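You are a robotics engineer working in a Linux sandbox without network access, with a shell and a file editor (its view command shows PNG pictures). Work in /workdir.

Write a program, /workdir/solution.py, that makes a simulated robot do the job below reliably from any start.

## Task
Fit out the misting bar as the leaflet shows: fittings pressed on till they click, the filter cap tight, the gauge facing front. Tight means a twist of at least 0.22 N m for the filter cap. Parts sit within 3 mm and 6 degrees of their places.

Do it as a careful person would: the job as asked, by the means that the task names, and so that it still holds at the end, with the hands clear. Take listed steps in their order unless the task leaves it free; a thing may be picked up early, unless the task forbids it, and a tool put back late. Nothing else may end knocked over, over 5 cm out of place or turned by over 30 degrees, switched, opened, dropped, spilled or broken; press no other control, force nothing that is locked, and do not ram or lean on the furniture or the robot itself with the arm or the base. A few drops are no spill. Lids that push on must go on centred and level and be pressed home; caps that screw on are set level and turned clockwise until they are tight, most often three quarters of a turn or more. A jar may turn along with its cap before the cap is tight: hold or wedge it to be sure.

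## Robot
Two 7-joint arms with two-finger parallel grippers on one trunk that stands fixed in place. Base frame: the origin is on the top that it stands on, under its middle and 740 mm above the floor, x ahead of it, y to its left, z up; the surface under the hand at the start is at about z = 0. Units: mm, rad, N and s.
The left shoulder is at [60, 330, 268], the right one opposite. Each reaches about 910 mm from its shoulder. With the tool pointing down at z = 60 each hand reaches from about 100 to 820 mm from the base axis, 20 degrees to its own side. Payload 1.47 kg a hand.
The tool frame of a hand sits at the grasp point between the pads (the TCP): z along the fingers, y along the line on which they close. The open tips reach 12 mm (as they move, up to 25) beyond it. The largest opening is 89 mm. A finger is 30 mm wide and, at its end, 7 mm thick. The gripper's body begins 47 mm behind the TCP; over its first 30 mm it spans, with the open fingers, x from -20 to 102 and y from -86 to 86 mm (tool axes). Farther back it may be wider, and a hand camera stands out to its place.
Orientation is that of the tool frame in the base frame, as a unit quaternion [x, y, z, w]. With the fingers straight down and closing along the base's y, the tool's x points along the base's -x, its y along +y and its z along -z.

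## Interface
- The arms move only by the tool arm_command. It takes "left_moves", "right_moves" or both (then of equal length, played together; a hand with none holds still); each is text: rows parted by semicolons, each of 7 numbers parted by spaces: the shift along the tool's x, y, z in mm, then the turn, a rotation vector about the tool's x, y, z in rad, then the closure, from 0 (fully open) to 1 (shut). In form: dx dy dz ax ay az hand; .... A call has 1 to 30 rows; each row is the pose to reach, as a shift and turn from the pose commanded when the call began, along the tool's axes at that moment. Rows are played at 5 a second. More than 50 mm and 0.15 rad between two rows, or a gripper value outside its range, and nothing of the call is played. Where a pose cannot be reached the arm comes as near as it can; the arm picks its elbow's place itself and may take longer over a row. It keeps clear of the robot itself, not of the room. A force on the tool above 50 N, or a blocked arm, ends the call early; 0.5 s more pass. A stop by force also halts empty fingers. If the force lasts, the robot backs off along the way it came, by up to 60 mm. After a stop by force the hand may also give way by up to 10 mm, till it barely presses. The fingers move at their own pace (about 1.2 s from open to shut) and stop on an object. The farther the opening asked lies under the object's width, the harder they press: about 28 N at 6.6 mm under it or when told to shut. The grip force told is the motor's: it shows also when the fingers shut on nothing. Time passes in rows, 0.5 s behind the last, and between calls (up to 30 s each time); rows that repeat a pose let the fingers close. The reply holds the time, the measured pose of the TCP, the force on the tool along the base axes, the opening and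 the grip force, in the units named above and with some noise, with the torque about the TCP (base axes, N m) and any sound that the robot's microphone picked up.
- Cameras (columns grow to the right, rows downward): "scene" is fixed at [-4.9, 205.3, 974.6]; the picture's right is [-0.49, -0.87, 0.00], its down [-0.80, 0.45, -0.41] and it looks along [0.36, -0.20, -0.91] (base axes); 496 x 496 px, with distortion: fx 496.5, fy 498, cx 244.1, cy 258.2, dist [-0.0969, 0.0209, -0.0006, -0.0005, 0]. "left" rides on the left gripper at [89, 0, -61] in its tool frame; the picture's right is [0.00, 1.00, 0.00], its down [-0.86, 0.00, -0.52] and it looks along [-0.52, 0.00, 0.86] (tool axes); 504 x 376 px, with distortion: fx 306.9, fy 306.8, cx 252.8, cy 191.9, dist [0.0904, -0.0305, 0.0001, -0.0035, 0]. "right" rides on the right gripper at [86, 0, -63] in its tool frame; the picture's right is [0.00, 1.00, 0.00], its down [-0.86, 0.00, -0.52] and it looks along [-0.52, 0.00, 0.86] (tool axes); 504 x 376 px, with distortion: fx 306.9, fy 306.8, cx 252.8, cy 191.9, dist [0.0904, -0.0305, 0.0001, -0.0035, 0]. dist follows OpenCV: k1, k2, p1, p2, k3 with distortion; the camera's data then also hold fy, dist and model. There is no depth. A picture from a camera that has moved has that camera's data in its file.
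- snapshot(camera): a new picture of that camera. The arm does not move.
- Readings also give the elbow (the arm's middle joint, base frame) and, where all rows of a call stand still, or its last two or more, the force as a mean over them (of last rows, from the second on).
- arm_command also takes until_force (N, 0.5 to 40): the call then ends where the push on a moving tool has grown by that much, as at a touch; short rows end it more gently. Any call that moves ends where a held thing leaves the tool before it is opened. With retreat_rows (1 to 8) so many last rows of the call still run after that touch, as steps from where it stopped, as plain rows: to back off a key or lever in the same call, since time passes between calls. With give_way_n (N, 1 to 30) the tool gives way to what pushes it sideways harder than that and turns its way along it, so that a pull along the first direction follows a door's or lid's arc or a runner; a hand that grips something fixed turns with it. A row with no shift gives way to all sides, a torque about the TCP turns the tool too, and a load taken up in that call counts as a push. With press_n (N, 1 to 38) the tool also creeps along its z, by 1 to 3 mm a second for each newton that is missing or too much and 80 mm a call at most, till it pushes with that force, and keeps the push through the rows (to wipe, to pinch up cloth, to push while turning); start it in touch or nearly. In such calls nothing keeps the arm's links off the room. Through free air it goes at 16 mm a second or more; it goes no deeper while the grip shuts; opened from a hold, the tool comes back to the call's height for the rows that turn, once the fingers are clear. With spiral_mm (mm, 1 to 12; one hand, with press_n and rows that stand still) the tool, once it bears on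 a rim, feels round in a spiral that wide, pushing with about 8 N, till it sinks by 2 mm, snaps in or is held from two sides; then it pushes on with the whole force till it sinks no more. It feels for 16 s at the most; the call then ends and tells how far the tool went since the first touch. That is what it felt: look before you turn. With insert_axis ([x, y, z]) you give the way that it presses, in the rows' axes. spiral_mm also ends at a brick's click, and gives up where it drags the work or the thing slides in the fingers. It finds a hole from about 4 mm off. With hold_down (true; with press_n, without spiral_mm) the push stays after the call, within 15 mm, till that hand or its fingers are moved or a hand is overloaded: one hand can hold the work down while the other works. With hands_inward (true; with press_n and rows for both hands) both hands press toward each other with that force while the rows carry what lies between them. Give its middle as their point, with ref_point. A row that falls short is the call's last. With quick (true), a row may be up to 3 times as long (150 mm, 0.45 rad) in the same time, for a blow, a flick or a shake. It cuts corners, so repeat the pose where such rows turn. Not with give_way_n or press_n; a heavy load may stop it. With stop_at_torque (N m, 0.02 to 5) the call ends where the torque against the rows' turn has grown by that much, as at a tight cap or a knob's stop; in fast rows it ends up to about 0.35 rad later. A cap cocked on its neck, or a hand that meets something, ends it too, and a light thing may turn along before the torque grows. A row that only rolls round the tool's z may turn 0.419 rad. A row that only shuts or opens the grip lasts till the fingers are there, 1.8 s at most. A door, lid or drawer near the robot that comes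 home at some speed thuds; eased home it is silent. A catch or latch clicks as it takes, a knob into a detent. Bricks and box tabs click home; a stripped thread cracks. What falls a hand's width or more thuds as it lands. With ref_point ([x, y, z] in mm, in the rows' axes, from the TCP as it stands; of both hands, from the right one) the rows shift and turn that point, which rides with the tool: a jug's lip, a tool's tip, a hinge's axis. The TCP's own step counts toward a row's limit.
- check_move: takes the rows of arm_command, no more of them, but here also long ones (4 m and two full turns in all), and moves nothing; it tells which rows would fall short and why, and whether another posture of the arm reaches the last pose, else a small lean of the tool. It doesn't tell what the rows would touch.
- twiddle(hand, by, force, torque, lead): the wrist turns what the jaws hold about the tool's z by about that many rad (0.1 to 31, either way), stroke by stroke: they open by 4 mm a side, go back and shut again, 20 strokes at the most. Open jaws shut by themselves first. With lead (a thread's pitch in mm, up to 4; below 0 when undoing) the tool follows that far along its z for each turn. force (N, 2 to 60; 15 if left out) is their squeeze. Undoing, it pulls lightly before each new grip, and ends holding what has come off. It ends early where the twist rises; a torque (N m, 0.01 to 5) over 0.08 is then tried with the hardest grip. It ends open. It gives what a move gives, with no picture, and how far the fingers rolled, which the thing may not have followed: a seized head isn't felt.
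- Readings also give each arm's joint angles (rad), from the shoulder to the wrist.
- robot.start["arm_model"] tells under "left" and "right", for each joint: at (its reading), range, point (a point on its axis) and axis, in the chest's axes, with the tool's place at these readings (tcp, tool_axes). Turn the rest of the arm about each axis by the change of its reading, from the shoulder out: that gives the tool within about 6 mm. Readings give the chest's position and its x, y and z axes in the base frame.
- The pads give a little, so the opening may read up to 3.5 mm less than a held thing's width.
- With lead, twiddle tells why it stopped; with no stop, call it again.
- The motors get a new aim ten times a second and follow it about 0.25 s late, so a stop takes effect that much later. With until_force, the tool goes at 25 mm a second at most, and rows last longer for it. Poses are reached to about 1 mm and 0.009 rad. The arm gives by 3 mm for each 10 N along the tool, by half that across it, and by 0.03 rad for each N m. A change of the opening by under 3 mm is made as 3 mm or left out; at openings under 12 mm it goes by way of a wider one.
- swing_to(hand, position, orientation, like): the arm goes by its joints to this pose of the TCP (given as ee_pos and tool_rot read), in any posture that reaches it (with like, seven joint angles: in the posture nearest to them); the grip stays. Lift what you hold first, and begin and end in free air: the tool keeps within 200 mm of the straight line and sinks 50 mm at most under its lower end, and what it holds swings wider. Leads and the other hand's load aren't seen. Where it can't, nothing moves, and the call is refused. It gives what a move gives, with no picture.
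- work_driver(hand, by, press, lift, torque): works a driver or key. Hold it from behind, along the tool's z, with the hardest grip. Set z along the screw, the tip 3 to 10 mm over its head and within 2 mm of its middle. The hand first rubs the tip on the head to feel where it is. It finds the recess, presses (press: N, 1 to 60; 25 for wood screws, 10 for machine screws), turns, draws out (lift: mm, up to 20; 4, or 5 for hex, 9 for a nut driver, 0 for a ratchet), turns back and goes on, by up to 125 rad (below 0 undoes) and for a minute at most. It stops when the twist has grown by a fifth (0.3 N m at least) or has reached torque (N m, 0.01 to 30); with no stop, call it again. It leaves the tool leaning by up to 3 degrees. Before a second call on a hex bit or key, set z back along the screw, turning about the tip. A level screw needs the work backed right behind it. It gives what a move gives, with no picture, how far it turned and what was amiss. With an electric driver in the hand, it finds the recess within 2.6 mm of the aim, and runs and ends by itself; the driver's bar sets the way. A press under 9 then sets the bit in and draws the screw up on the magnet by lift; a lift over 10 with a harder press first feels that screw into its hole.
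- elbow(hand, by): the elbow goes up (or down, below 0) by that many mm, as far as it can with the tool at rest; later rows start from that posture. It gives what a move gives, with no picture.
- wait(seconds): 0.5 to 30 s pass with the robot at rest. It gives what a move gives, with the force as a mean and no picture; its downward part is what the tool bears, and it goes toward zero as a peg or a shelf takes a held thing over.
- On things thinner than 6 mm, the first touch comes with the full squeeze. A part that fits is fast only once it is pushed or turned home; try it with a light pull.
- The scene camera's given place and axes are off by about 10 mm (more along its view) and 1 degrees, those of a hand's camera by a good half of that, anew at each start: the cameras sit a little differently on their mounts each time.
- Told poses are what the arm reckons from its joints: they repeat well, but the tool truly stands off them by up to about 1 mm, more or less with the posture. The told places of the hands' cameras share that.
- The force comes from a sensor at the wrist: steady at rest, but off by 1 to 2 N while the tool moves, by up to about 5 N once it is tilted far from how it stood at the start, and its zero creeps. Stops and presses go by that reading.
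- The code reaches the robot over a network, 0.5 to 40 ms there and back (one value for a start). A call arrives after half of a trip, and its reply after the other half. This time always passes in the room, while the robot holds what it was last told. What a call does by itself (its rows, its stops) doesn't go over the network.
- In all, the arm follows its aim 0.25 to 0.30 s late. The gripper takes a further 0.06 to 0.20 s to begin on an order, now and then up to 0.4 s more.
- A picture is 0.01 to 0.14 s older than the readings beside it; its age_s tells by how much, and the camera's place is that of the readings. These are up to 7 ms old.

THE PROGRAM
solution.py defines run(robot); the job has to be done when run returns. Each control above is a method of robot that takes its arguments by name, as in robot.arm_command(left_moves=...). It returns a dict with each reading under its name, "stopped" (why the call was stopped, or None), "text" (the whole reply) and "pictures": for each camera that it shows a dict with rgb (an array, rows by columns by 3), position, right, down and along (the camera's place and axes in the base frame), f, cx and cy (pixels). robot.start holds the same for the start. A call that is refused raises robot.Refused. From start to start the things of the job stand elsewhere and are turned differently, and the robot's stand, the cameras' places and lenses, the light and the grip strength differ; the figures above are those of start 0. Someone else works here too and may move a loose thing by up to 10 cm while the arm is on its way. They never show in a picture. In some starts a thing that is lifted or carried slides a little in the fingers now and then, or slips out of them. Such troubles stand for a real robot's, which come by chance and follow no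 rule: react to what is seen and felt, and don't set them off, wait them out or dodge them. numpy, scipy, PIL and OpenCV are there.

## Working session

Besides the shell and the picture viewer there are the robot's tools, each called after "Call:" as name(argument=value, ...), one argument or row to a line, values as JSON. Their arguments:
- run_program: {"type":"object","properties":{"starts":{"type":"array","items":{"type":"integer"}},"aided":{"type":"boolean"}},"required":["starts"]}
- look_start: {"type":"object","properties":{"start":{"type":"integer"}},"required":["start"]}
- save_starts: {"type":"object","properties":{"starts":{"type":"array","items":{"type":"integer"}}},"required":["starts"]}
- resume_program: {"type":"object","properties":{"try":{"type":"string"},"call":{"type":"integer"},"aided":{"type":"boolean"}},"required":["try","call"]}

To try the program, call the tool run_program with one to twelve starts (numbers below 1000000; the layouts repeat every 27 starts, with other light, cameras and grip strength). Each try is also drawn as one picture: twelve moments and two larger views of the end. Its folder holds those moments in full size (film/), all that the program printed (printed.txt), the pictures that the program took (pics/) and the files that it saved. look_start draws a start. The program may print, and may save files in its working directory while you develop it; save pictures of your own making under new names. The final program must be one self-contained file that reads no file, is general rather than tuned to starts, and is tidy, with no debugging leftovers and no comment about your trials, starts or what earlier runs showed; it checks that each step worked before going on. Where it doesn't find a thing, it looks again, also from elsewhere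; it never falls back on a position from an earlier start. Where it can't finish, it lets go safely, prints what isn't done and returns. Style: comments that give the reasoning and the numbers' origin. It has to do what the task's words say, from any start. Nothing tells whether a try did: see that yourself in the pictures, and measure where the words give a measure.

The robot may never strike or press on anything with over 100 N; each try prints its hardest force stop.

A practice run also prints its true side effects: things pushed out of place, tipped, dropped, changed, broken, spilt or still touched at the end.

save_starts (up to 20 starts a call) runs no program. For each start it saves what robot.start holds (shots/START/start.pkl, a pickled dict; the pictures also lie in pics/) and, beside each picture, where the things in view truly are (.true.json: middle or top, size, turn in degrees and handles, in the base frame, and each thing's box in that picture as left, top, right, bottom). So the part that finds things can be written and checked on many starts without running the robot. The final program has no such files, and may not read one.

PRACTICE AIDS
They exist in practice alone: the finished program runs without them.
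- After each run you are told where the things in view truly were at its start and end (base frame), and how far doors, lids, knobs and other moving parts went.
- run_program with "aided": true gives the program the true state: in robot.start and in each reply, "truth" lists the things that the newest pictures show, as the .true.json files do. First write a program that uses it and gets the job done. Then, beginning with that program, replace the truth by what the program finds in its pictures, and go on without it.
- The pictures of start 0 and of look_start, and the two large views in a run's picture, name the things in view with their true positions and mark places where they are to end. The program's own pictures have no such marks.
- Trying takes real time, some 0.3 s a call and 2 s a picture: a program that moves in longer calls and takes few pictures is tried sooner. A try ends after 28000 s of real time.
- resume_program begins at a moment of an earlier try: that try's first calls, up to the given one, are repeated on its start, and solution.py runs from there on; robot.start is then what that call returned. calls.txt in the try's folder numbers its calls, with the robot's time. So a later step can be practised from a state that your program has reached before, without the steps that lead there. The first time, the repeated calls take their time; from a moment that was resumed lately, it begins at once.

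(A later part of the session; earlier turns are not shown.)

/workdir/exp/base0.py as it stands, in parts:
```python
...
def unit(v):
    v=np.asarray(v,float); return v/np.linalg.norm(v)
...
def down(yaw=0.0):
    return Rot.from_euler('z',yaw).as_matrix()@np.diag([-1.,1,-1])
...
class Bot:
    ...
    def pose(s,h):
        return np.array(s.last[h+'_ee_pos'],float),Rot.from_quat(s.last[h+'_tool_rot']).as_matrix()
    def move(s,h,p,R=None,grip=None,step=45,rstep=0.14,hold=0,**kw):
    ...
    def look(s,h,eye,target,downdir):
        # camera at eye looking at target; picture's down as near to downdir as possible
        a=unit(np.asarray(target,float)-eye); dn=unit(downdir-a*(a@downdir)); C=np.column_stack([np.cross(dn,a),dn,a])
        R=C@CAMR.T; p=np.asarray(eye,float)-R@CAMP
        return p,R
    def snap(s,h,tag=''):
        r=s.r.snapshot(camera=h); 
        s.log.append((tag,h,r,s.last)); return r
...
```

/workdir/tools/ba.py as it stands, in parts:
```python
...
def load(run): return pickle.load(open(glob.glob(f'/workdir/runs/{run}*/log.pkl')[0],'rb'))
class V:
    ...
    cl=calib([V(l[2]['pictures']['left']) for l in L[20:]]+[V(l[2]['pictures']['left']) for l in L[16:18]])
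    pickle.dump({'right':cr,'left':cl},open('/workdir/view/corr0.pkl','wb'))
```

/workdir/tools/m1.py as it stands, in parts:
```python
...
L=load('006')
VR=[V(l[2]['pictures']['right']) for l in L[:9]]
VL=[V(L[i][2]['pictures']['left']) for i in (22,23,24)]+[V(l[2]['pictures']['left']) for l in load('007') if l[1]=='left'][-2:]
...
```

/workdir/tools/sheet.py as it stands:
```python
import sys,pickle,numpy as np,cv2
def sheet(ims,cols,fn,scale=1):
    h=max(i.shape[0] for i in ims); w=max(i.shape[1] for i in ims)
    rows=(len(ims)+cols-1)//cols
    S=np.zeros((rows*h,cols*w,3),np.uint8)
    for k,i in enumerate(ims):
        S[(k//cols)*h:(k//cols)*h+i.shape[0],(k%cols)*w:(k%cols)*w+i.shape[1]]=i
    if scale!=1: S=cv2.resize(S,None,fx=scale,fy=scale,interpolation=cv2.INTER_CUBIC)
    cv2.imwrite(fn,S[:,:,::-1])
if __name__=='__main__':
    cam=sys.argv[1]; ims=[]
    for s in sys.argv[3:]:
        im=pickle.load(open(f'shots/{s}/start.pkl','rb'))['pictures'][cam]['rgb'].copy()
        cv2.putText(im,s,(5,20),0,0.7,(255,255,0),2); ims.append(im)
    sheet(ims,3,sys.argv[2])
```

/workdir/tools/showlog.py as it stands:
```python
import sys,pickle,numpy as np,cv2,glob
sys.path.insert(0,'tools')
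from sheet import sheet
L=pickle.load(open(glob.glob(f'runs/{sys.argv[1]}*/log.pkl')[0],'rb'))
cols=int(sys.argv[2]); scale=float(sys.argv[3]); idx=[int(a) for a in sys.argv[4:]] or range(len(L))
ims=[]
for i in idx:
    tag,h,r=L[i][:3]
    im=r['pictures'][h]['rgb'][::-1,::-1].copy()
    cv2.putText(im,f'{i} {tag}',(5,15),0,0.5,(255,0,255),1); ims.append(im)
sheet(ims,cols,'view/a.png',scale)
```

```bash
cd /workdir && sed -i 's/^P0=.*/P0=np.array([[396.7,-70.7,51],[326.7,-69.3,51],[256.7,-68,51],[186.7,-66.6,51.]])/' tools/m1.py && python3 tools/m1.py && cat > tools/ortho.py <<'E'
import sys; sys.path.insert(0,'/workdir/tools')
from ba import *
def ortho(v,O,U,W,ur,wr,s=6,step=10):
    """resample view v on plane O+u U+w W; w up. grid with labels"""
    us=np.arange(ur[0],ur[1],1/s); ws=np.arange(wr[1],wr[0],-1/s)
    uu,ww=np.meshgrid(us,ws); P=np.asarray(O,float)+uu[...,None]*np.asarray(U,float)+ww[...,None]*np.asarray(W,float)
    q=(P.reshape(-1,3)-v.p)@v.R; x=q[:,0]/q[:,2]; y=q[:,1]/q[:,2]; r2=x*x+y*y; k1,k2,p1,p2,k3=v.D; f=1+k1*r2+k2*r2*r2
    uv=np.c_[v.K[0,0]*(x*f+2*p1*x*y+p2*(r2+2*x*x))+v.K[0,2],v.K[1,1]*(y*f+p1*(r2+2*y*y)+2*p2*x*y)+v.K[1,2]].reshape(*uu.shape,2).astype(np.float32)
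    im=cv2.remap(v.rgb,uv[...,0],uv[...,1],cv2.INTER_CUBIC)
    im=(255*(im/255.)**0.7).astype(np.uint8); g=im.copy()
    for u in range(int(np.ceil(ur[0]/step))*step,int(ur[1]),step):
        x=int(round((u-ur[0])*s)); cv2.line(g,(x,0),(x,im.shape[0]),(255,0,255),1); cv2.putText(im,str(u),(x+2,12),0,0.4,(255,255,0),1); cv2.putText(g,str(u),(x+2,12),0,0.4,(255,255,0),1)
    for w in range(int(np.ceil(wr[0]/step))*step,int(wr[1]),step):
        y=int(round((wr[1]-w)*s)); cv2.line(g,(0,y),(im.shape[1],y),(255,0,255),1); cv2.putText(im,str(w),(2,y-2),0,0.4,(255,255,0),1); cv2.putText(g,str(w),(2,y-2),0,0.4,(255,255,0),1)
    return cv2.addWeighted(im,0.65,g,0.35,0)
def save(ims,fn='/workdir/view/a.png',horizontal=False):
    if horizontal:
        h=max(i.shape[0] for i in ims); S=np.hstack([np.pad(i,((0,h-i.shape[0]),(0,4),(0,0))) for i in ims])
    else:
        w=max(i.shape[1] for i in ims); S=np.vstack([np.pad(i,((0,4),(0,w-i.shape[1]),(0,0))) for i in ims])
    cv2.imwrite(fn,S[...,::-1]); return S
C=pickle.load(open('/workdir/view/corr0.pkl','rb'))
def view(L,i): return V(L[i][2]['pictures'][L[i][1]],C[L[i][1]])
E
cat > /tmp/a.py <<'E'
import sys; sys.path.insert(0,'/workdir/tools')
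from ortho import *
L=load('006')
a=np.radians(178.87); X=np.array([np.cos(a),np.sin(a),0]); Y=np.array([-np.sin(a),np.cos(a),0]); Z=np.array([0,0,1.])
O=np.array([186.7,-66.6,0])-90*X-35*Y; print(O)
save([ortho(view(L,6),O+35*Y,X,Z,(-155,155),(0,75)),ortho(view(L,6),O-35*Y,X,Z,(-155,155),(0,95)),ortho(view(L,3),O+4*Z,X,Y,(-155,155),(-75,75))])
E
python3 /tmp/a.py
```

```text
41
[-0.93 -1.27 -4.11 -0.55  0.51 -0.07] [ 2.    8.81  6.51  0.73  0.28 -0.81]
[[396.89 -70.59  51.26]
 [326.76 -69.07  51.18]
 [256.76 -67.75  51.32]
 [186.73 -66.34  51.25]]
[[ 0.01  0.01 -0.09 -0.19 -0.19 -0.04 -0.08  0.09 -0.47 -0.25 -0.17 -0.03 -0.27 -0.14  0.06  0.01  0.3   0.2  -0.09 -0.07  0.19  0.08  0.05  0.24  0.23  0.13  0.22
  -0.13 -0.14  0.01  0.24 -0.01 -0.02  0.07  0.19  0.02 -0.1   0.1  -0.02 -0.1  -0.12]
 [ 0.06 -0.01  0.1  -0.08 -0.04  0.18  0.01  0.05 -0.14  0.12 -0.19  0.1   0.06 -0.08 -0.09 -0.09 -0.2  -0.14 -0.06  0.05  0.23  0.3   0.58 -0.11 -0.25 -0.21  0.05
  -0.25 -0.35  0.24  0.12  0.37  0.16 -0.28  0.1   0.2   0.33 -0.36 -0.24 -0.1   0.01]]
[277.37 -33.38   0.  ]
```

View /workdir/view/a.png

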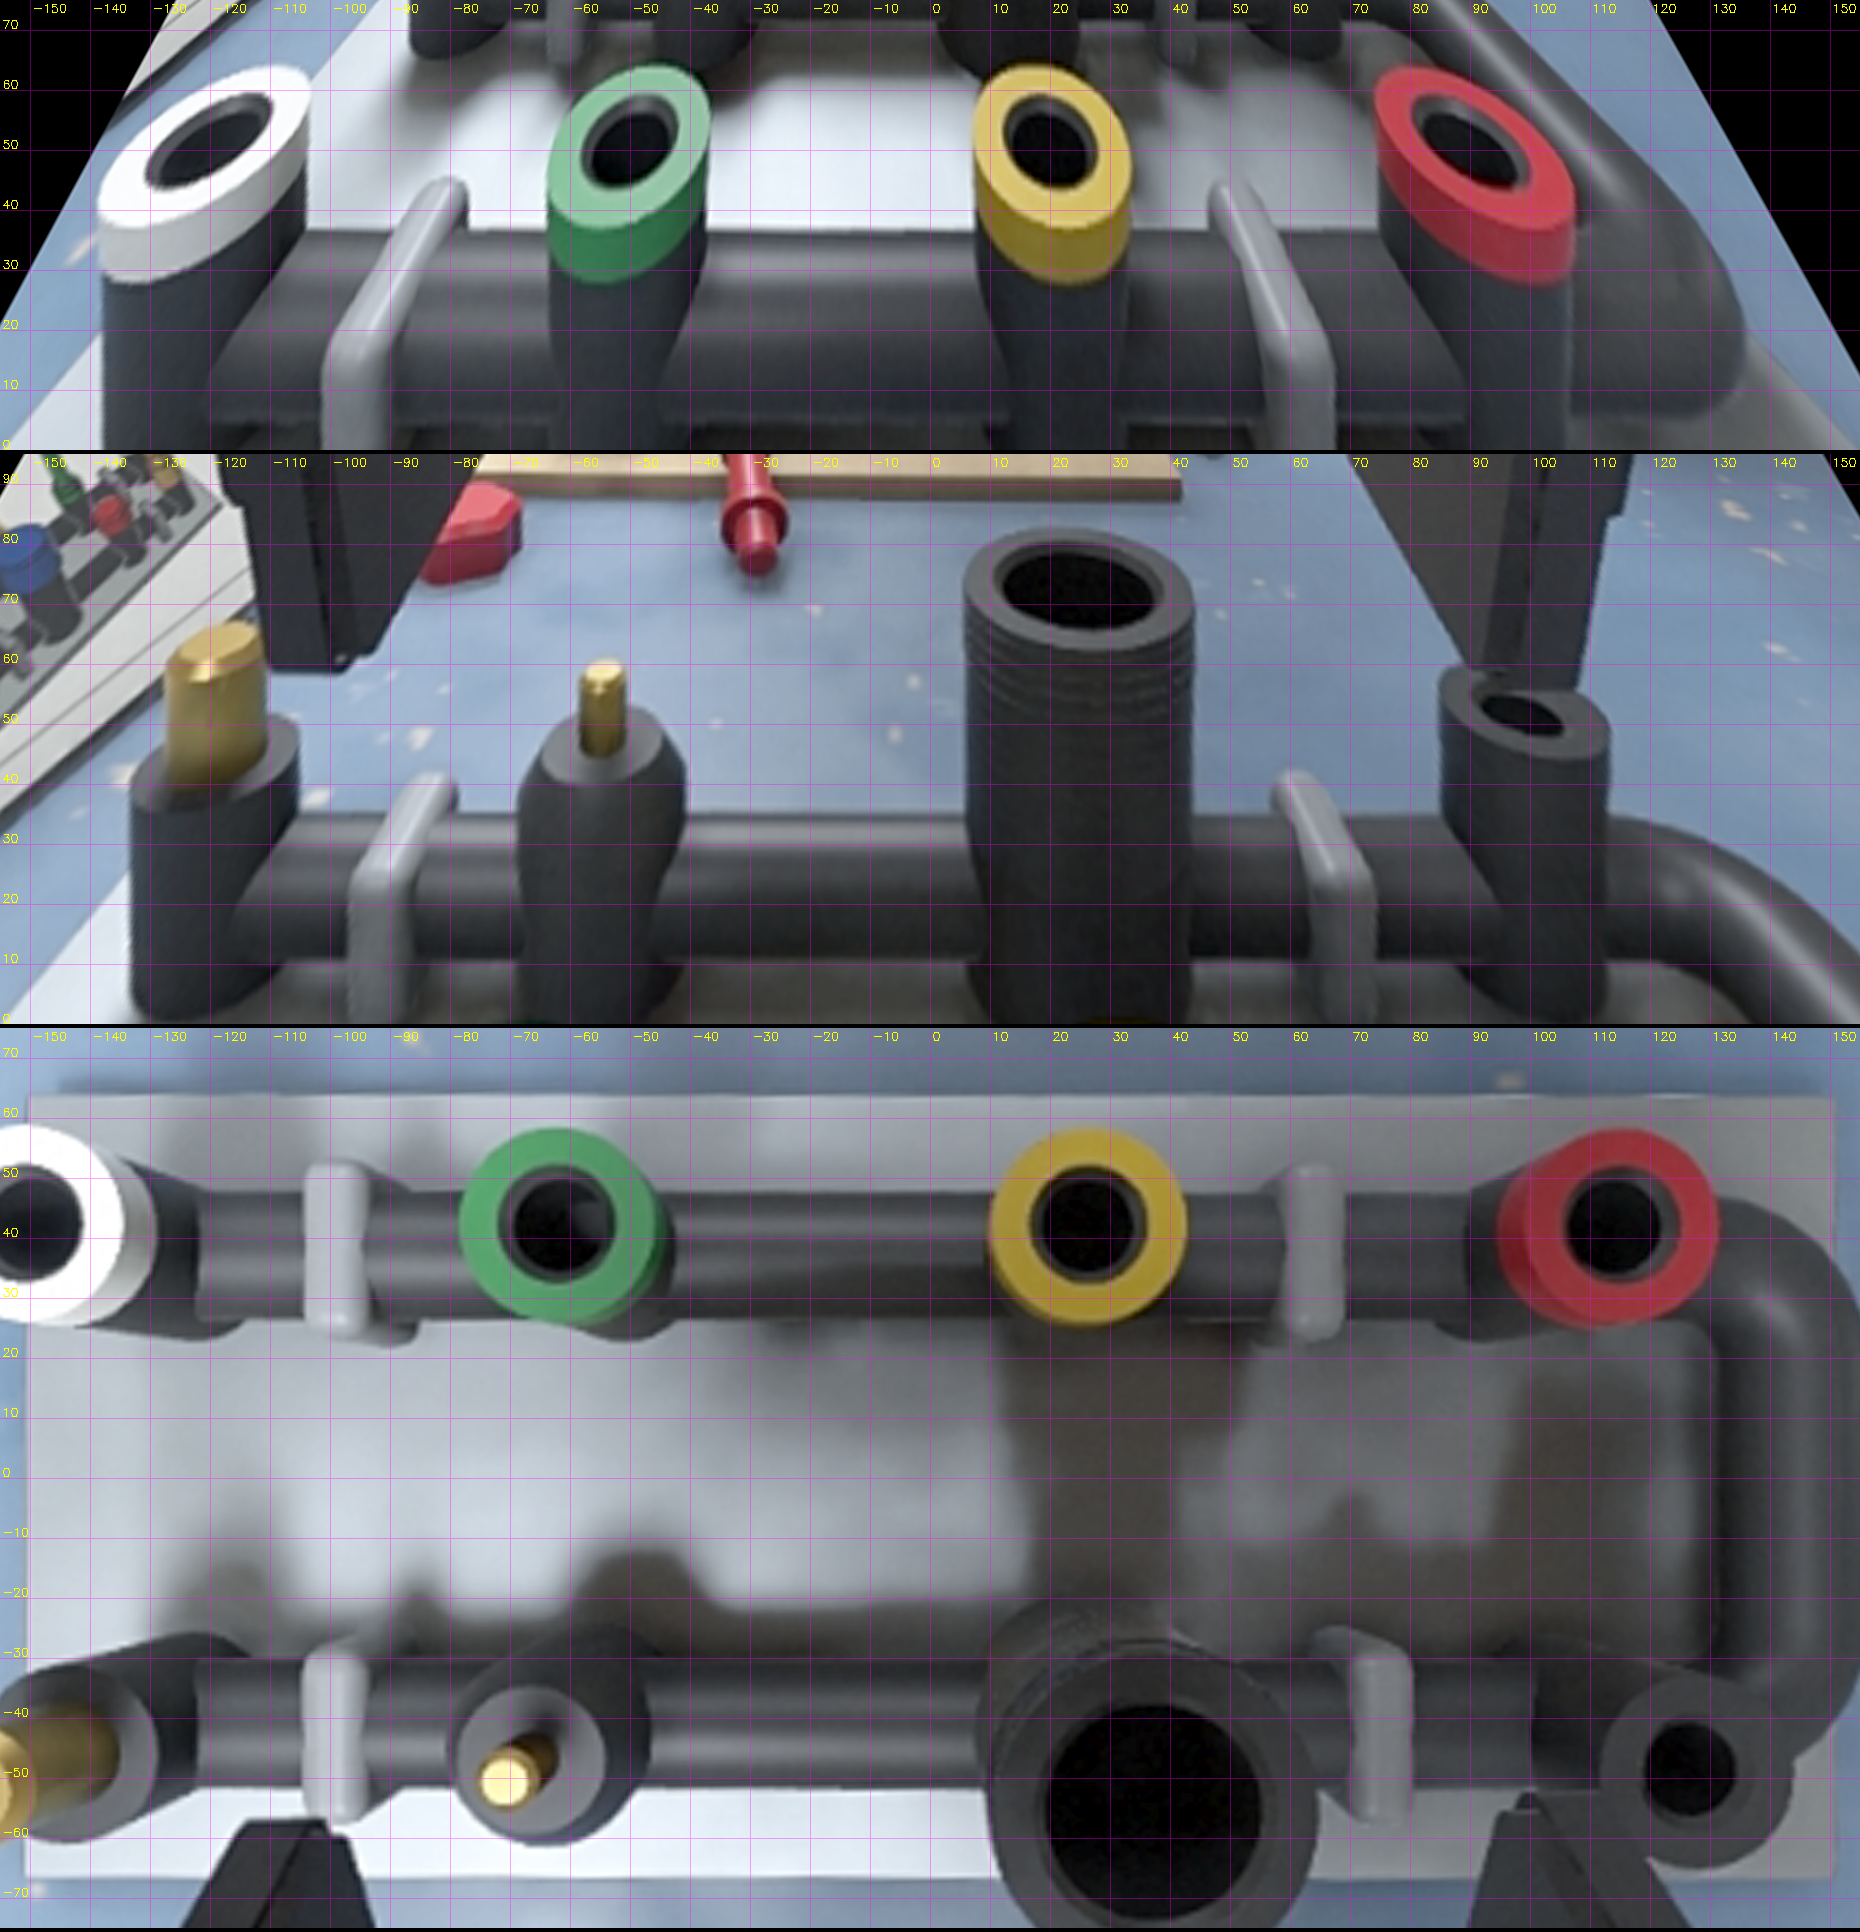

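```bash
cd /workdir && cat > /tmp/a.py <<'E'
import sys; sys.path.insert(0,'/workdir/tools')
from ortho import *
L=load('006')
def side(i,c,axis,half,w=18,s=9):
    v=view(L,i); c=np.array(c,float); a=np.array(axis,float); a/=np.linalg.norm(a)
    W=np.cross(v.p-c,a); W/=np.linalg.norm(W)
    return ortho(v,c,a,W,(-half,half),(-w,w),s,5)
def ax(h,e=0): h,e=np.radians([h,e]); return [np.cos(h)*np.cos(e),np.sin(h)*np.cos(e),np.sin(e)]
r1=save([side(18,(323,242,17.3),ax(0),22),side(18,(332,173,14),ax(76,11),45),side(11,(224,-357,20),ax(-85,-9),25)],horizontal=True)
r2=save([side(25,(173,258,13),ax(-87),33),side(17,(390,290,61),(0,0,1),58)],horizontal=True)
r3=save([side(12,(379,-357,47),(0,0,1),42,25),side(14,(379,-357,47),(0,0,1),42,25)],horizontal=True)
r4=save([side(22,(267,-199,34),(0,0,1),32,25),side(14,(300,-348,22),(0,0,1),30,28),ortho(view(L,21),(415,152,16),(1,0,0),(0,1,0),(-25,25),(-25,25),9,5)],horizontal=True)
save([r1,r2,r3,r4])
E
python3 /tmp/a.py
```

```text
(no output)
```

View /workdir/view/a.png

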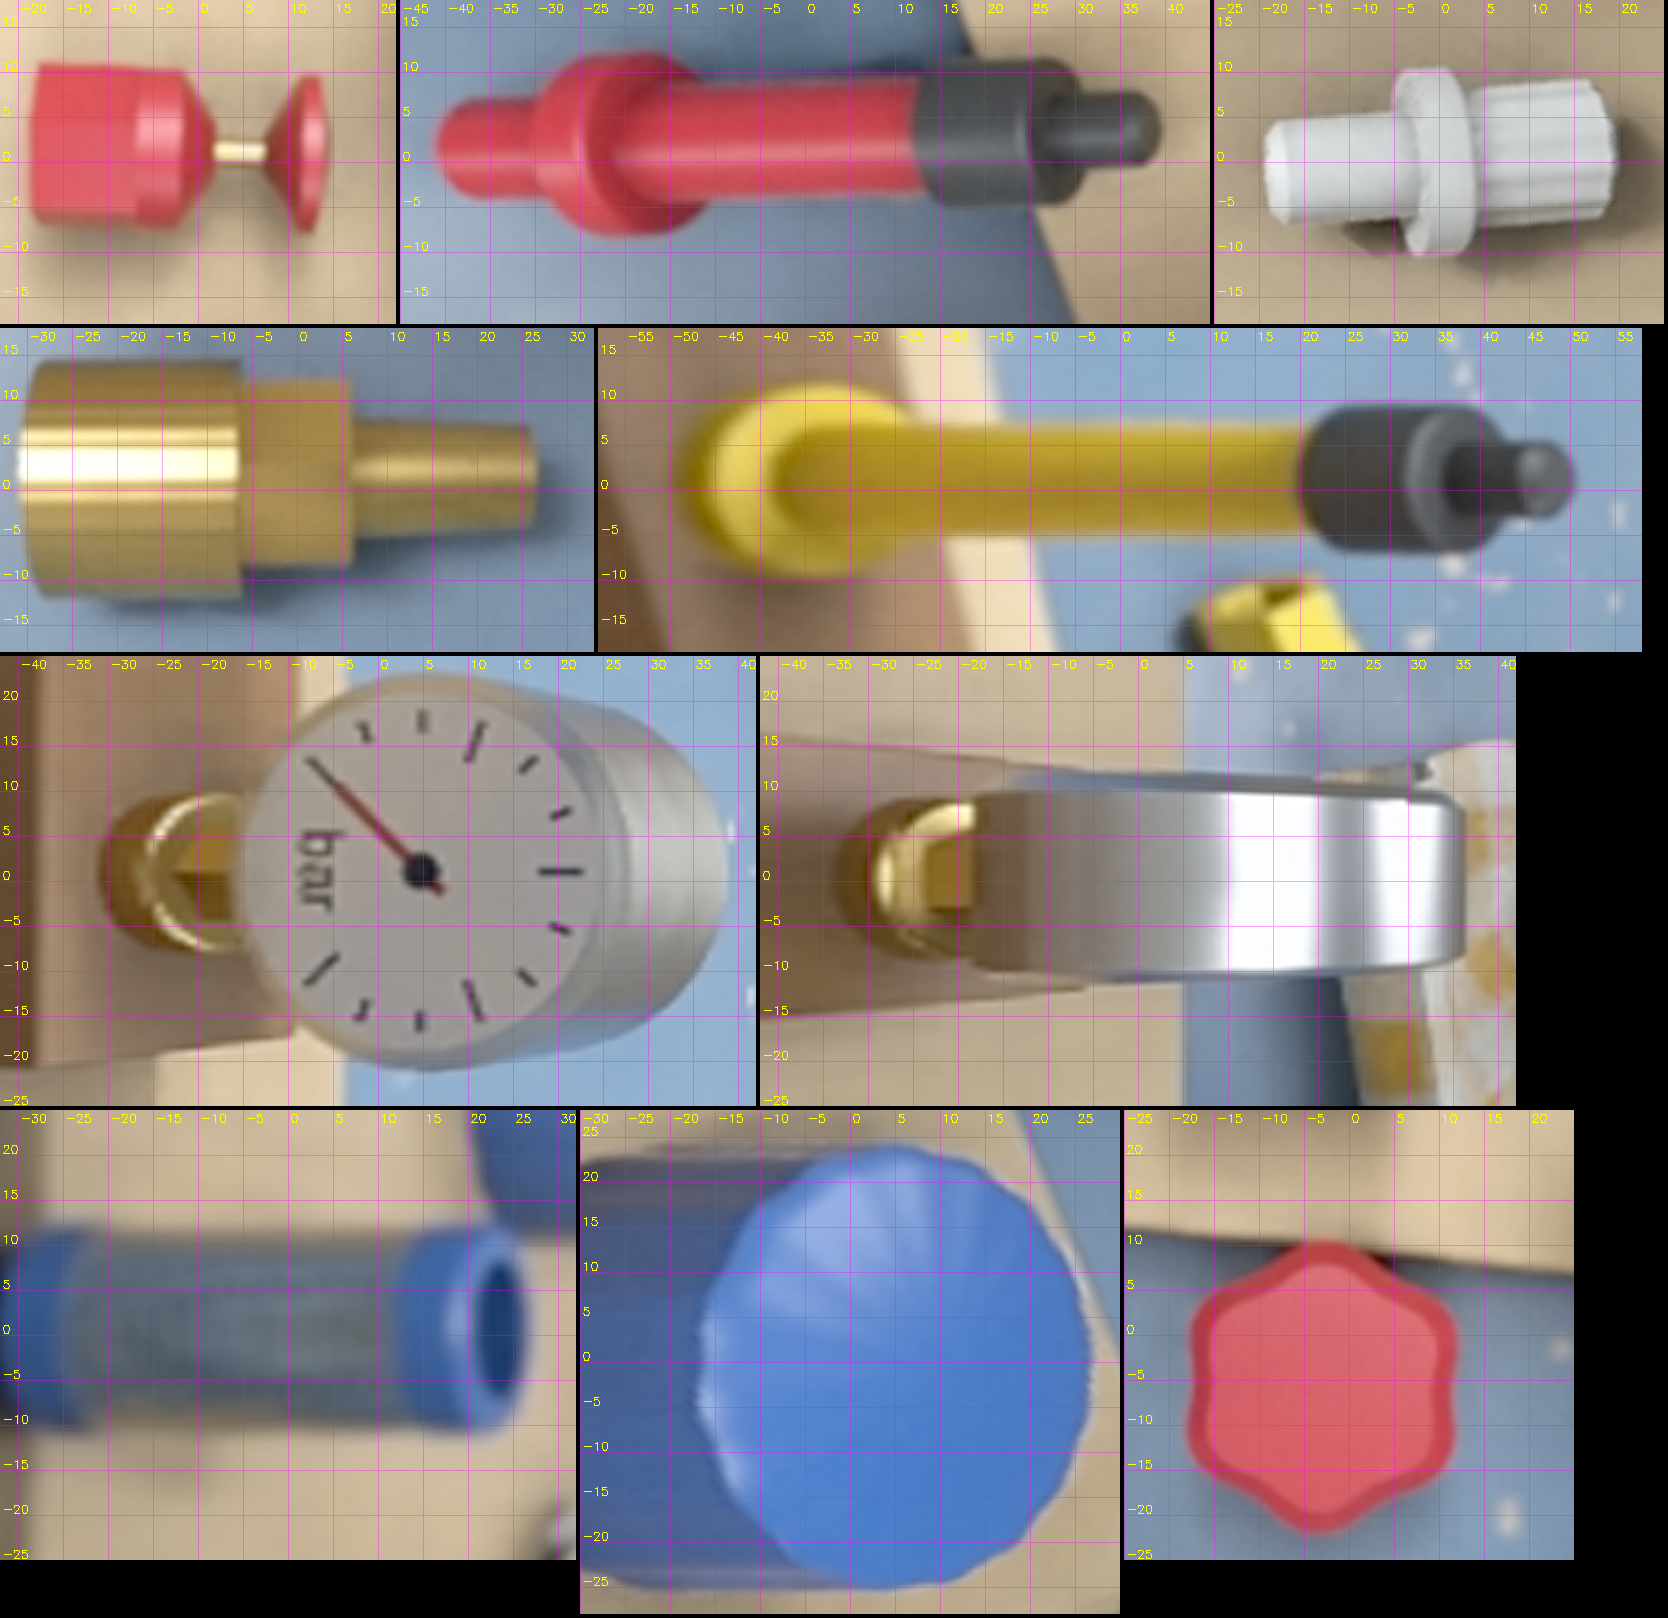

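```bash
cd /workdir
cat > exp/kin0.py <<'E'
def rotation(axis, angle):
    k=np.array([[0,-axis[2],axis[1]],[axis[2],0,-axis[0]],[-axis[1],axis[0],0]])
    a=np.asarray(angle,float)[...,None,None]
    return np.eye(3)+np.sin(a)*k+(1-np.cos(a))*(k@k)
class Chain:
    def __init__(s,m,chest):
        s.at=np.array(m['at']); s.lo,s.hi=np.array(m['range']).T
        s.pt=np.array(m['point'])+chest; s.ax=np.array([unit(a) for a in m['axis']]); s.tcp=np.array(m['tcp'])+chest
        s.R0=Rot.from_matrix(np.array(m['tool_axes']).T).as_matrix()
    def fk(s,q):
        q=np.atleast_2d(q); n=len(q); R=np.tile(np.eye(3),(n,1,1)); p=np.tile(s.pt[0],(n,1)); P=[];A=[]
        nxt=np.vstack([s.pt[1:],s.tcp])
        for j in range(7):
            P.append(p); A.append(R@s.ax[j]); R=R@rotation(s.ax[j],q[:,j]-s.at[j]); p=p+R@(nxt[j]-s.pt[j])
        return p,R@s.R0,np.stack(P,1),np.stack(A,1)
    def ik(s,p,R,q,w=np.ones(7),iters=30):
        q=np.array(np.atleast_2d(q),float)
        for _ in range(iters):
            p1,R1,P,A=s.fk(q)
            e=np.c_[(p-p1)/300,Rot.from_matrix(R@R1.transpose(0,2,1)).as_rotvec()]
            if abs(e).max()<2e-4: break
            J=np.concatenate([np.cross(A,p1[:,None]-P)/300,A],2).transpose(0,2,1)*w
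            d=(J.transpose(0,2,1)@np.linalg.solve(J@J.transpose(0,2,1)+1e-3*np.eye(6),e[...,None]))[...,0]*w
            q+=d*np.minimum(1,0.5/np.maximum(abs(d).max(1,keepdims=True),1e-9))
        return q,abs(e).max(1)<2e-3
    def postures(s,p,R):
        side=np.sign(s.pt[0,1]); az=np.arctan2(p[1]-s.pt[0,1],p[0]-s.pt[0,0])
        j3=np.linspace(-1.2,1.2,9); q=np.zeros((9,7)); q[:,0]=-side*az-0.6*j3; q[:,1]=0; q[:,2]=j3; q[:,3]=1.9; q[:,5]=1.4
        return q
E
cat > /tmp/a.py <<'E'
exec(open('exp/base0.py').read()); exec(open('exp/kin0.py').read())
S=pickle.load(open('shots/0/start.pkl','rb'))
L=pickle.load(open('runs/006_start0/log.pkl','rb'))
for h in ('left','right'):
    c=Chain(S['arm_model'][h],np.array([0,0,268.]))
    p,R,P,A=c.fk(np.zeros(7)); print(h,p,R[0],P[0],A[0],sep='\n')
    print([np.round(c.fk(l[3][h+'_joint angles'])[0][0]-l[3][h+'_ee_pos'],1).tolist() for l in L[::4]])
E
python3 /tmp/a.py
```

```text
left
[[ -41.06  329.98 1150.29]]
[[-1.  0.  0.]
 [-0. -1.  0.]
 [ 0.  0.  1.]]
[[  60.    330.    268.  ]
 [  60.    330.    268.  ]
 [  59.99  330.02  561.03]
 [ 112.48  330.05  561.  ]
 [  34.93  329.96  903.45]
 [  34.93  329.96  903.45]
 [ -41.08  329.98 1000.49]]
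[[ 0.  0. -1.]
 [ 0.  1.  0.]
 [ 0.  0. -1.]
 [-0.  1.  0.]
 [-0.  0. -1.]
 [ 0.  1.  0.]
 [-0. -0. -1.]]
[[-0.1, 0.6, -0.4], [-0.1, 0.1, 0.1], [-0.1, 0.0, 0.1], [-0.0, 0.1, -0.2], [-0.1, 0.2, 0.1], [-0.1, -0.6, 0.3], [-0.0, -0.2, 0.2]]
right
[[ -40.87 -329.98 1150.44]]
[[-1.  0.  0.]
 [-0. -1. -0.]
 [ 0. -0.  1.]]
[[  60.   -330.    268.  ]
 [  60.   -330.    268.  ]
 [  59.97 -330.    560.98]
 [ 112.49 -330.02  561.08]
 [  35.05 -329.97  903.64]
 [  35.05 -329.97  903.64]
 [ -40.93 -329.98 1000.64]]
[[ 0.  0.  1.]
 [-0.  1.  0.]
 [ 0. -0.  1.]
 [ 0.  1. -0.]
 [ 0.  0.  1.]
 [-0.  1. -0.]
 [ 0. -0.  1.]]
[[0.3, 0.0, 0.3], [-0.3, 0.1, -0.1], [0.3, -0.1, 0.3], [0.3, 0.3, 0.5], [0.0, -0.2, -0.3], [0.0, -0.6, -0.4], [0.1, -0.5, -0.4]]
```

```bash
cd /workdir && cat >> exp/kin0.py <<'E'
    def best(s,p,R,near=None):
        sg=s.fk(np.zeros(7))[3][0,0,2]
        w=p-R[:,2]*247; az=np.arctan2(w[1]-s.pt[0,1],w[0]-s.pt[0,0])
        j3=np.linspace(-1.2,1.2,13); q=np.zeros((13,7)); q[:,0]=sg*az-0.6*j3; q[:,2]=j3; q[:,3]=1.9; q[:,5]=1.4
        q,ok=s.ik(p,R,q,np.array([1,1,0,1,1,1,1.]),50)
        q[:,[0,2,4,6]]=(q[:,[0,2,4,6]]+np.pi)%(2*np.pi)-np.pi
        m=np.minimum(q-s.lo,s.hi-q); cost=abs(q[:,2])+3*np.maximum(0.45-m,0).sum(1)+100*(~ok)+100*(m.min(1)<0.03)
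        k=cost.argmin(); return q[k] if cost[k]<100 else None
def swing(b,h,p,R,fix=True):
    c=Chain(b.r.start['arm_model'][h],np.array([0,0,268.])) if not hasattr(b,'ch') else b.ch[h]
    p=np.asarray(p,float); q=c.best(p,R)
    if q is None: print('no ik',p); return False
    t0=time.time(); s0=b.last['t']; q0=np.array(b.last[h+'_joint angles'])
    try: b.last=b.r.swing_to(hand=h,position=list(p),orientation=list(Rot.from_matrix(R).as_quat()),like=list(q))
    except b.r.Refused as e: print('refused',e,p,q); return False
    if VERB: print('swing',h,'dq %.2f'%abs(q-q0).max(),'sim %.1f real %.1f'%(b.last['t']-s0,time.time()-t0),'qerr',abs(np.array(b.last[h+'_joint angles'])-q).max().round(3),'perr',np.array(b.last[h+'_ee_pos'])-p,b.last['stopped'])
    return True
VERB=True
E
cat > exp/e4.py <<'E'
def run(robot):
    b=Bot(robot)
    P=np.array([330,200,380.])
    def cam(eye,tgt,tag):
        p,R=b.look('right',np.array(eye,float),tgt,np.array([0,0,1.]))
        swing(b,'right',p,R); b.snap('right',tag)
    swing(b,'left',P,down(np.pi/2)); print(b.last['text'])
    b.move('right',[330,-100,420])
    cam([330,-170,440],[330,200,480],'camside far')
    swing(b,'left',P,down(np.pi)); b.snap('right','side far')
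    cam([330,-30,400],[330,200,425],'side')
    b.move('left',P,grip=0.8,hold=6); b.snap('right','side .8')
    cam([330,30,365],[330,200,365],'side near')
    swing(b,'left',P,down(np.pi/2+0.0)); b.snap('right','front near')
    swing(b,'left',P,down(0.75*np.pi)); b.snap('right','diag near')
    swing(b,'left',P,down(-np.pi/2)); b.snap('right','back near')
    b.move('left',P,grip=1,hold=6); b.snap('right','back shut')
    b.move('left',P,grip=0.5,hold=6); b.snap('right','back .5')
    b.move('left',P,grip=0,hold=6); b.snap('right','back open')
    swing(b,'left',[330,330,330],down(0))
    cam([300,-330,300],[0,0,200],'pole')
    cam([0,-600,300],[0,0,300],'pole')
    swing(b,'right',[330,-330,330],down(0))
    # how near do the hands get to the robot's own body
    for h,sy in (('left',1),('right',-1)):
        for tgt in ([166,338*sy],[180,300*sy],[200,330*sy],[173,258*sy],[145,251*sy],[134,442*sy],[120,0],[100,30*sy],[150,0]):
            out=[]
            for yaw in (0,1,2,3,4,5,6,7):
                R=down(yaw*np.pi/4); p=np.array([*tgt,10.])
                p0,R0=b.pose(h); d=R0.T@(p-p0); w=Rot.from_matrix(R0.T@R).as_rotvec()
                t=robot.check_move(**{h+'_moves':'%.1f %.1f %.1f %.4f %.4f %.4f 0.6'%(*d,*w)})['text']
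                out.append('ok' if 'every row' in t else 'other' if 'another posture of the arm reaches' in t else 'NO')
                if out[-1]=='NO': last=t
            print(h,tgt,out)
        break
    print(last)
    b.save()
E
cat exp/base0.py exp/kin0.py exp/e4.py > solution.py
```

```text
(no output)
```

Call:
run_program(
  starts=[0],
)

```text
start 0: the program ran to its end; ended at 46 s after 102 calls; force stops 0; side effects: none; picture: runs/008_start0/film.png
truly, at the start (base frame, mm): misting bar stand middle [277.0, -33.0, 37.0], turned 179.0 degrees; filter screen middle [267.0, -199.0, 34.0], turned 42.0 degrees; red riser pipe middle [332.0, 173.0, 14.0], turned -149.0 degrees; red mist nozzle middle [323.0, 242.0, 18.0], turned -90.0 degrees; yellow riser pipe middle [390.0, 290.0, 61.0], turned -90.0 degrees; yellow mist nozzle middle [467.0, 238.0, 9.0], turned 13.0 degrees; green riser pipe middle [390.0, 350.0, 74.0], turned -90.0 degrees; green mist nozzle middle [317.0, 316.0, 18.0], turned 132.0 degrees; filter cap middle [300.0, -348.0, 22.0], turned -96.0 degrees; pressure gauge middle [379.0, -357.0, 47.0], turned -96.0 degrees; end stopper middle [224.0, -357.0, 20.0], turned -29.0 degrees; tap grip middle [415.0, 152.0, 8.0], turned -116.0 degrees; hose coupling middle [173.0, 258.0, 13.0], turned -177.0 degrees; leaflet middle [568.0, -20.0, 133.0], turned -85.0 degrees; ware board middle [310.0, 290.0, 13.0], turned -90.0 degrees
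truly, at the end (base frame, mm): misting bar stand middle [277.0, -33.0, 37.0], turned 179.0 degrees; filter screen middle [267.0, -199.0, 34.0], turned 42.0 degrees; red riser pipe middle [332.0, 173.0, 14.0], turned -149.0 degrees; red mist nozzle middle [323.0, 242.0, 18.0], turned -90.0 degrees; yellow riser pipe middle [390.0, 290.0, 61.0], turned -90.0 degrees; yellow mist nozzle middle [467.0, 238.0, 9.0], turned 13.0 degrees; green riser pipe middle [390.0, 350.0, 74.0], turned -90.0 degrees; green mist nozzle middle [317.0, 316.0, 18.0], turned 132.0 degrees; filter cap middle [300.0, -348.0, 22.0], turned -96.0 degrees; pressure gauge middle [379.0, -357.0, 47.0], turned -96.0 degrees; end stopper middle [224.0, -357.0, 20.0], turned -29.0 degrees; tap grip middle [415.0, 152.0, 8.0], turned -116.0 degrees; ware board middle [305.0, -303.0, 13.0], turned -96.0 degrees; ware board middle [310.0, 290.0, 13.0], turned -90.0 degrees; tea towel middle [283.0, -554.0, 18.0], its own corners [[276.0, -541.0, 1.0], [230.0, -646.0, 5.0], [239.0, -639.0, 14.0], [391.0, -478.0, 1.0]], 30% lying open
swing left dq 1.31 sim 2.3 real 1.6 qerr 0.005 perr [-0.2 -0.3  0.2] None
t: 2.3
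left_ee_pos: [329.8, 199.7, 380.2]
left_tool_rot: [0.708, -0.706, -0.001, -0.001]
left_contact_force: [0.2, 0.3, 0.1]
left_wrist_torque: [-0.05, 0.03, -0.01]
left_finger_gap: 88.8
left_gripper_force: 0.0
left_joint angles: [0.45, -0.581, 0.0, 2.129, -0.002, 1.593, -1.117]
left_elbow: [-45.0, 381.0, 541.9]
right_ee_pos: [461.9, -29.0, 354.1]
right_tool_rot: [0.0, 1.0, 0.0, 0.0]
right_contact_force: [0.0, 0.0, 0.0]
right_wrist_torque: [0.0, 0.0, 0.0]
right_finger_gap: 88.8
right_gripper_force: 0.2
right_joint angles: [0.422, 0.091, 0.234, 1.574, -0.021, 1.478, -2.484]
right_elbow: [124.9, -286.9, 555.2]
chest position: [-0.0, -0.1, 267.9]
chest axes: [[1.0, 0.0, 0.0], [0.0, 1.0, 0.0], [0.0, 0.0, 1.0]]
swing right dq 4.12 sim 5.4 real 3.7 qerr 0.011 perr [0.2  0.24 0.27] None
swing left dq 1.57 sim 2.6 real 1.7 qerr 0.028 perr [-0.3 -0.2 -0.1] None
swing right dq 0.59 sim 1.4 real 1.0 qerr 0.024 perr [0.1  0.07 0.02] None
swing right dq 0.21 sim 1.0 real 0.7 qerr 0.006 perr [ 0.4   0.52 -0.13] None
swing left dq 1.56 sim 2.6 real 1.6 qerr 0.008 perr [-0.3 -0.2 -0.5] None
swing left dq 0.78 sim 1.7 real 1.1 qerr 0.028 perr [-0.2 -0.2  0.2] None
swing left dq 2.37 sim 3.4 real 2.4 qerr 0.065 perr [-0.1 -0.1 -0.2] None
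swing left dq 1.42 sim 2.5 real 2.0 qerr 0.01 perr [ 0.4  0.2 -0.5] None
swing right dq 1.35 sim 2.3 real 1.8 qerr 0.009 perr [-0.59 -0.47  0.05] None
swing right dq 1.48 sim 2.6 real 2.1 qerr 0.058 perr [-0.1   0.22 -0.03] None
swing right dq 2.69 sim 3.8 real 2.8 qerr 0.012 perr [ 0.2  0.  -0.3] None
left [166, 338] ['NO', 'NO', 'NO', 'NO', 'NO', 'NO', 'NO', 'NO']
left [180, 300] ['NO', 'NO', 'NO', 'NO', 'NO', 'NO', 'NO', 'NO']
left [200, 330] ['NO', 'other', 'NO', 'other', 'other', 'other', 'NO', 'other']
left [173, 258] ['NO', 'NO', 'NO', 'other', 'other', 'NO', 'NO', 'NO']
left [145, 251] ['NO', 'NO', 'NO', 'NO', 'NO', 'NO', 'NO', 'NO']
left [134, 442] ['NO', 'NO', 'NO', 'NO', 'NO', 'other', 'other', 'NO']
left [120, 0] ['NO', 'other', 'NO', 'other', 'other', 'ok', 'NO', 'ok']
left [100, 30] ['NO', 'other', 'NO', 'NO', 'other', 'ok', 'NO', 'NO']
left [150, 0] ['other', 'other', 'other', 'other', 'other', 'ok', 'ok', 'ok']
left hand would fall short: row 1 (row 1: the arm would meet the robot's body; short by 85.0 mm and 0.14 rad; no clear posture reaches the last pose from here; it does with the tool turned by [-0.192, 0.192, 0.0] rad about the base axes)
```

```bash
cd /workdir && head -60 runs/008*/printed.txt | cut -c1-220 | grep -v "^left_\|^right_\|^chest"; python3 tools/showlog.py 008 4 1
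```

```text
swing left dq 1.31 sim 2.3 real 1.6 qerr 0.005 perr [-0.2 -0.3  0.2] None
t: 2.3
swing right dq 4.12 sim 5.4 real 3.7 qerr 0.011 perr [0.2  0.24 0.27] None
swing left dq 1.57 sim 2.6 real 1.7 qerr 0.028 perr [-0.3 -0.2 -0.1] None
swing right dq 0.59 sim 1.4 real 1.0 qerr 0.024 perr [0.1  0.07 0.02] None
swing right dq 0.21 sim 1.0 real 0.7 qerr 0.006 perr [ 0.4   0.52 -0.13] None
swing left dq 1.56 sim 2.6 real 1.6 qerr 0.008 perr [-0.3 -0.2 -0.5] None
swing left dq 0.78 sim 1.7 real 1.1 qerr 0.028 perr [-0.2 -0.2  0.2] None
swing left dq 2.37 sim 3.4 real 2.4 qerr 0.065 perr [-0.1 -0.1 -0.2] None
swing left dq 1.42 sim 2.5 real 2.0 qerr 0.01 perr [ 0.4  0.2 -0.5] None
swing right dq 1.35 sim 2.3 real 1.8 qerr 0.009 perr [-0.59 -0.47  0.05] None
swing right dq 1.48 sim 2.6 real 2.1 qerr 0.058 perr [-0.1   0.22 -0.03] None
swing right dq 2.69 sim 3.8 real 2.8 qerr 0.012 perr [ 0.2  0.  -0.3] None
left [166, 338] ['NO', 'NO', 'NO', 'NO', 'NO', 'NO', 'NO', 'NO']
left [180, 300] ['NO', 'NO', 'NO', 'NO', 'NO', 'NO', 'NO', 'NO']
left [200, 330] ['NO', 'other', 'NO', 'other', 'other', 'other', 'NO', 'other']
left [173, 258] ['NO', 'NO', 'NO', 'other', 'other', 'NO', 'NO', 'NO']
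left [145, 251] ['NO', 'NO', 'NO', 'NO', 'NO', 'NO', 'NO', 'NO']
left [134, 442] ['NO', 'NO', 'NO', 'NO', 'NO', 'other', 'other', 'NO']
left [120, 0] ['NO', 'other', 'NO', 'other', 'other', 'ok', 'NO', 'ok']
left [100, 30] ['NO', 'other', 'NO', 'NO', 'other', 'ok', 'NO', 'NO']
left [150, 0] ['other', 'other', 'other', 'other', 'other', 'ok', 'ok', 'ok']
left hand would fall short: row 1 (row 1: the arm would meet the robot's body; short by 85.0 mm and 0.14 rad; no clear posture reaches the last pose from here; it does with the tool turned by [-0.192, 0.192, 0.0] rad abo
```

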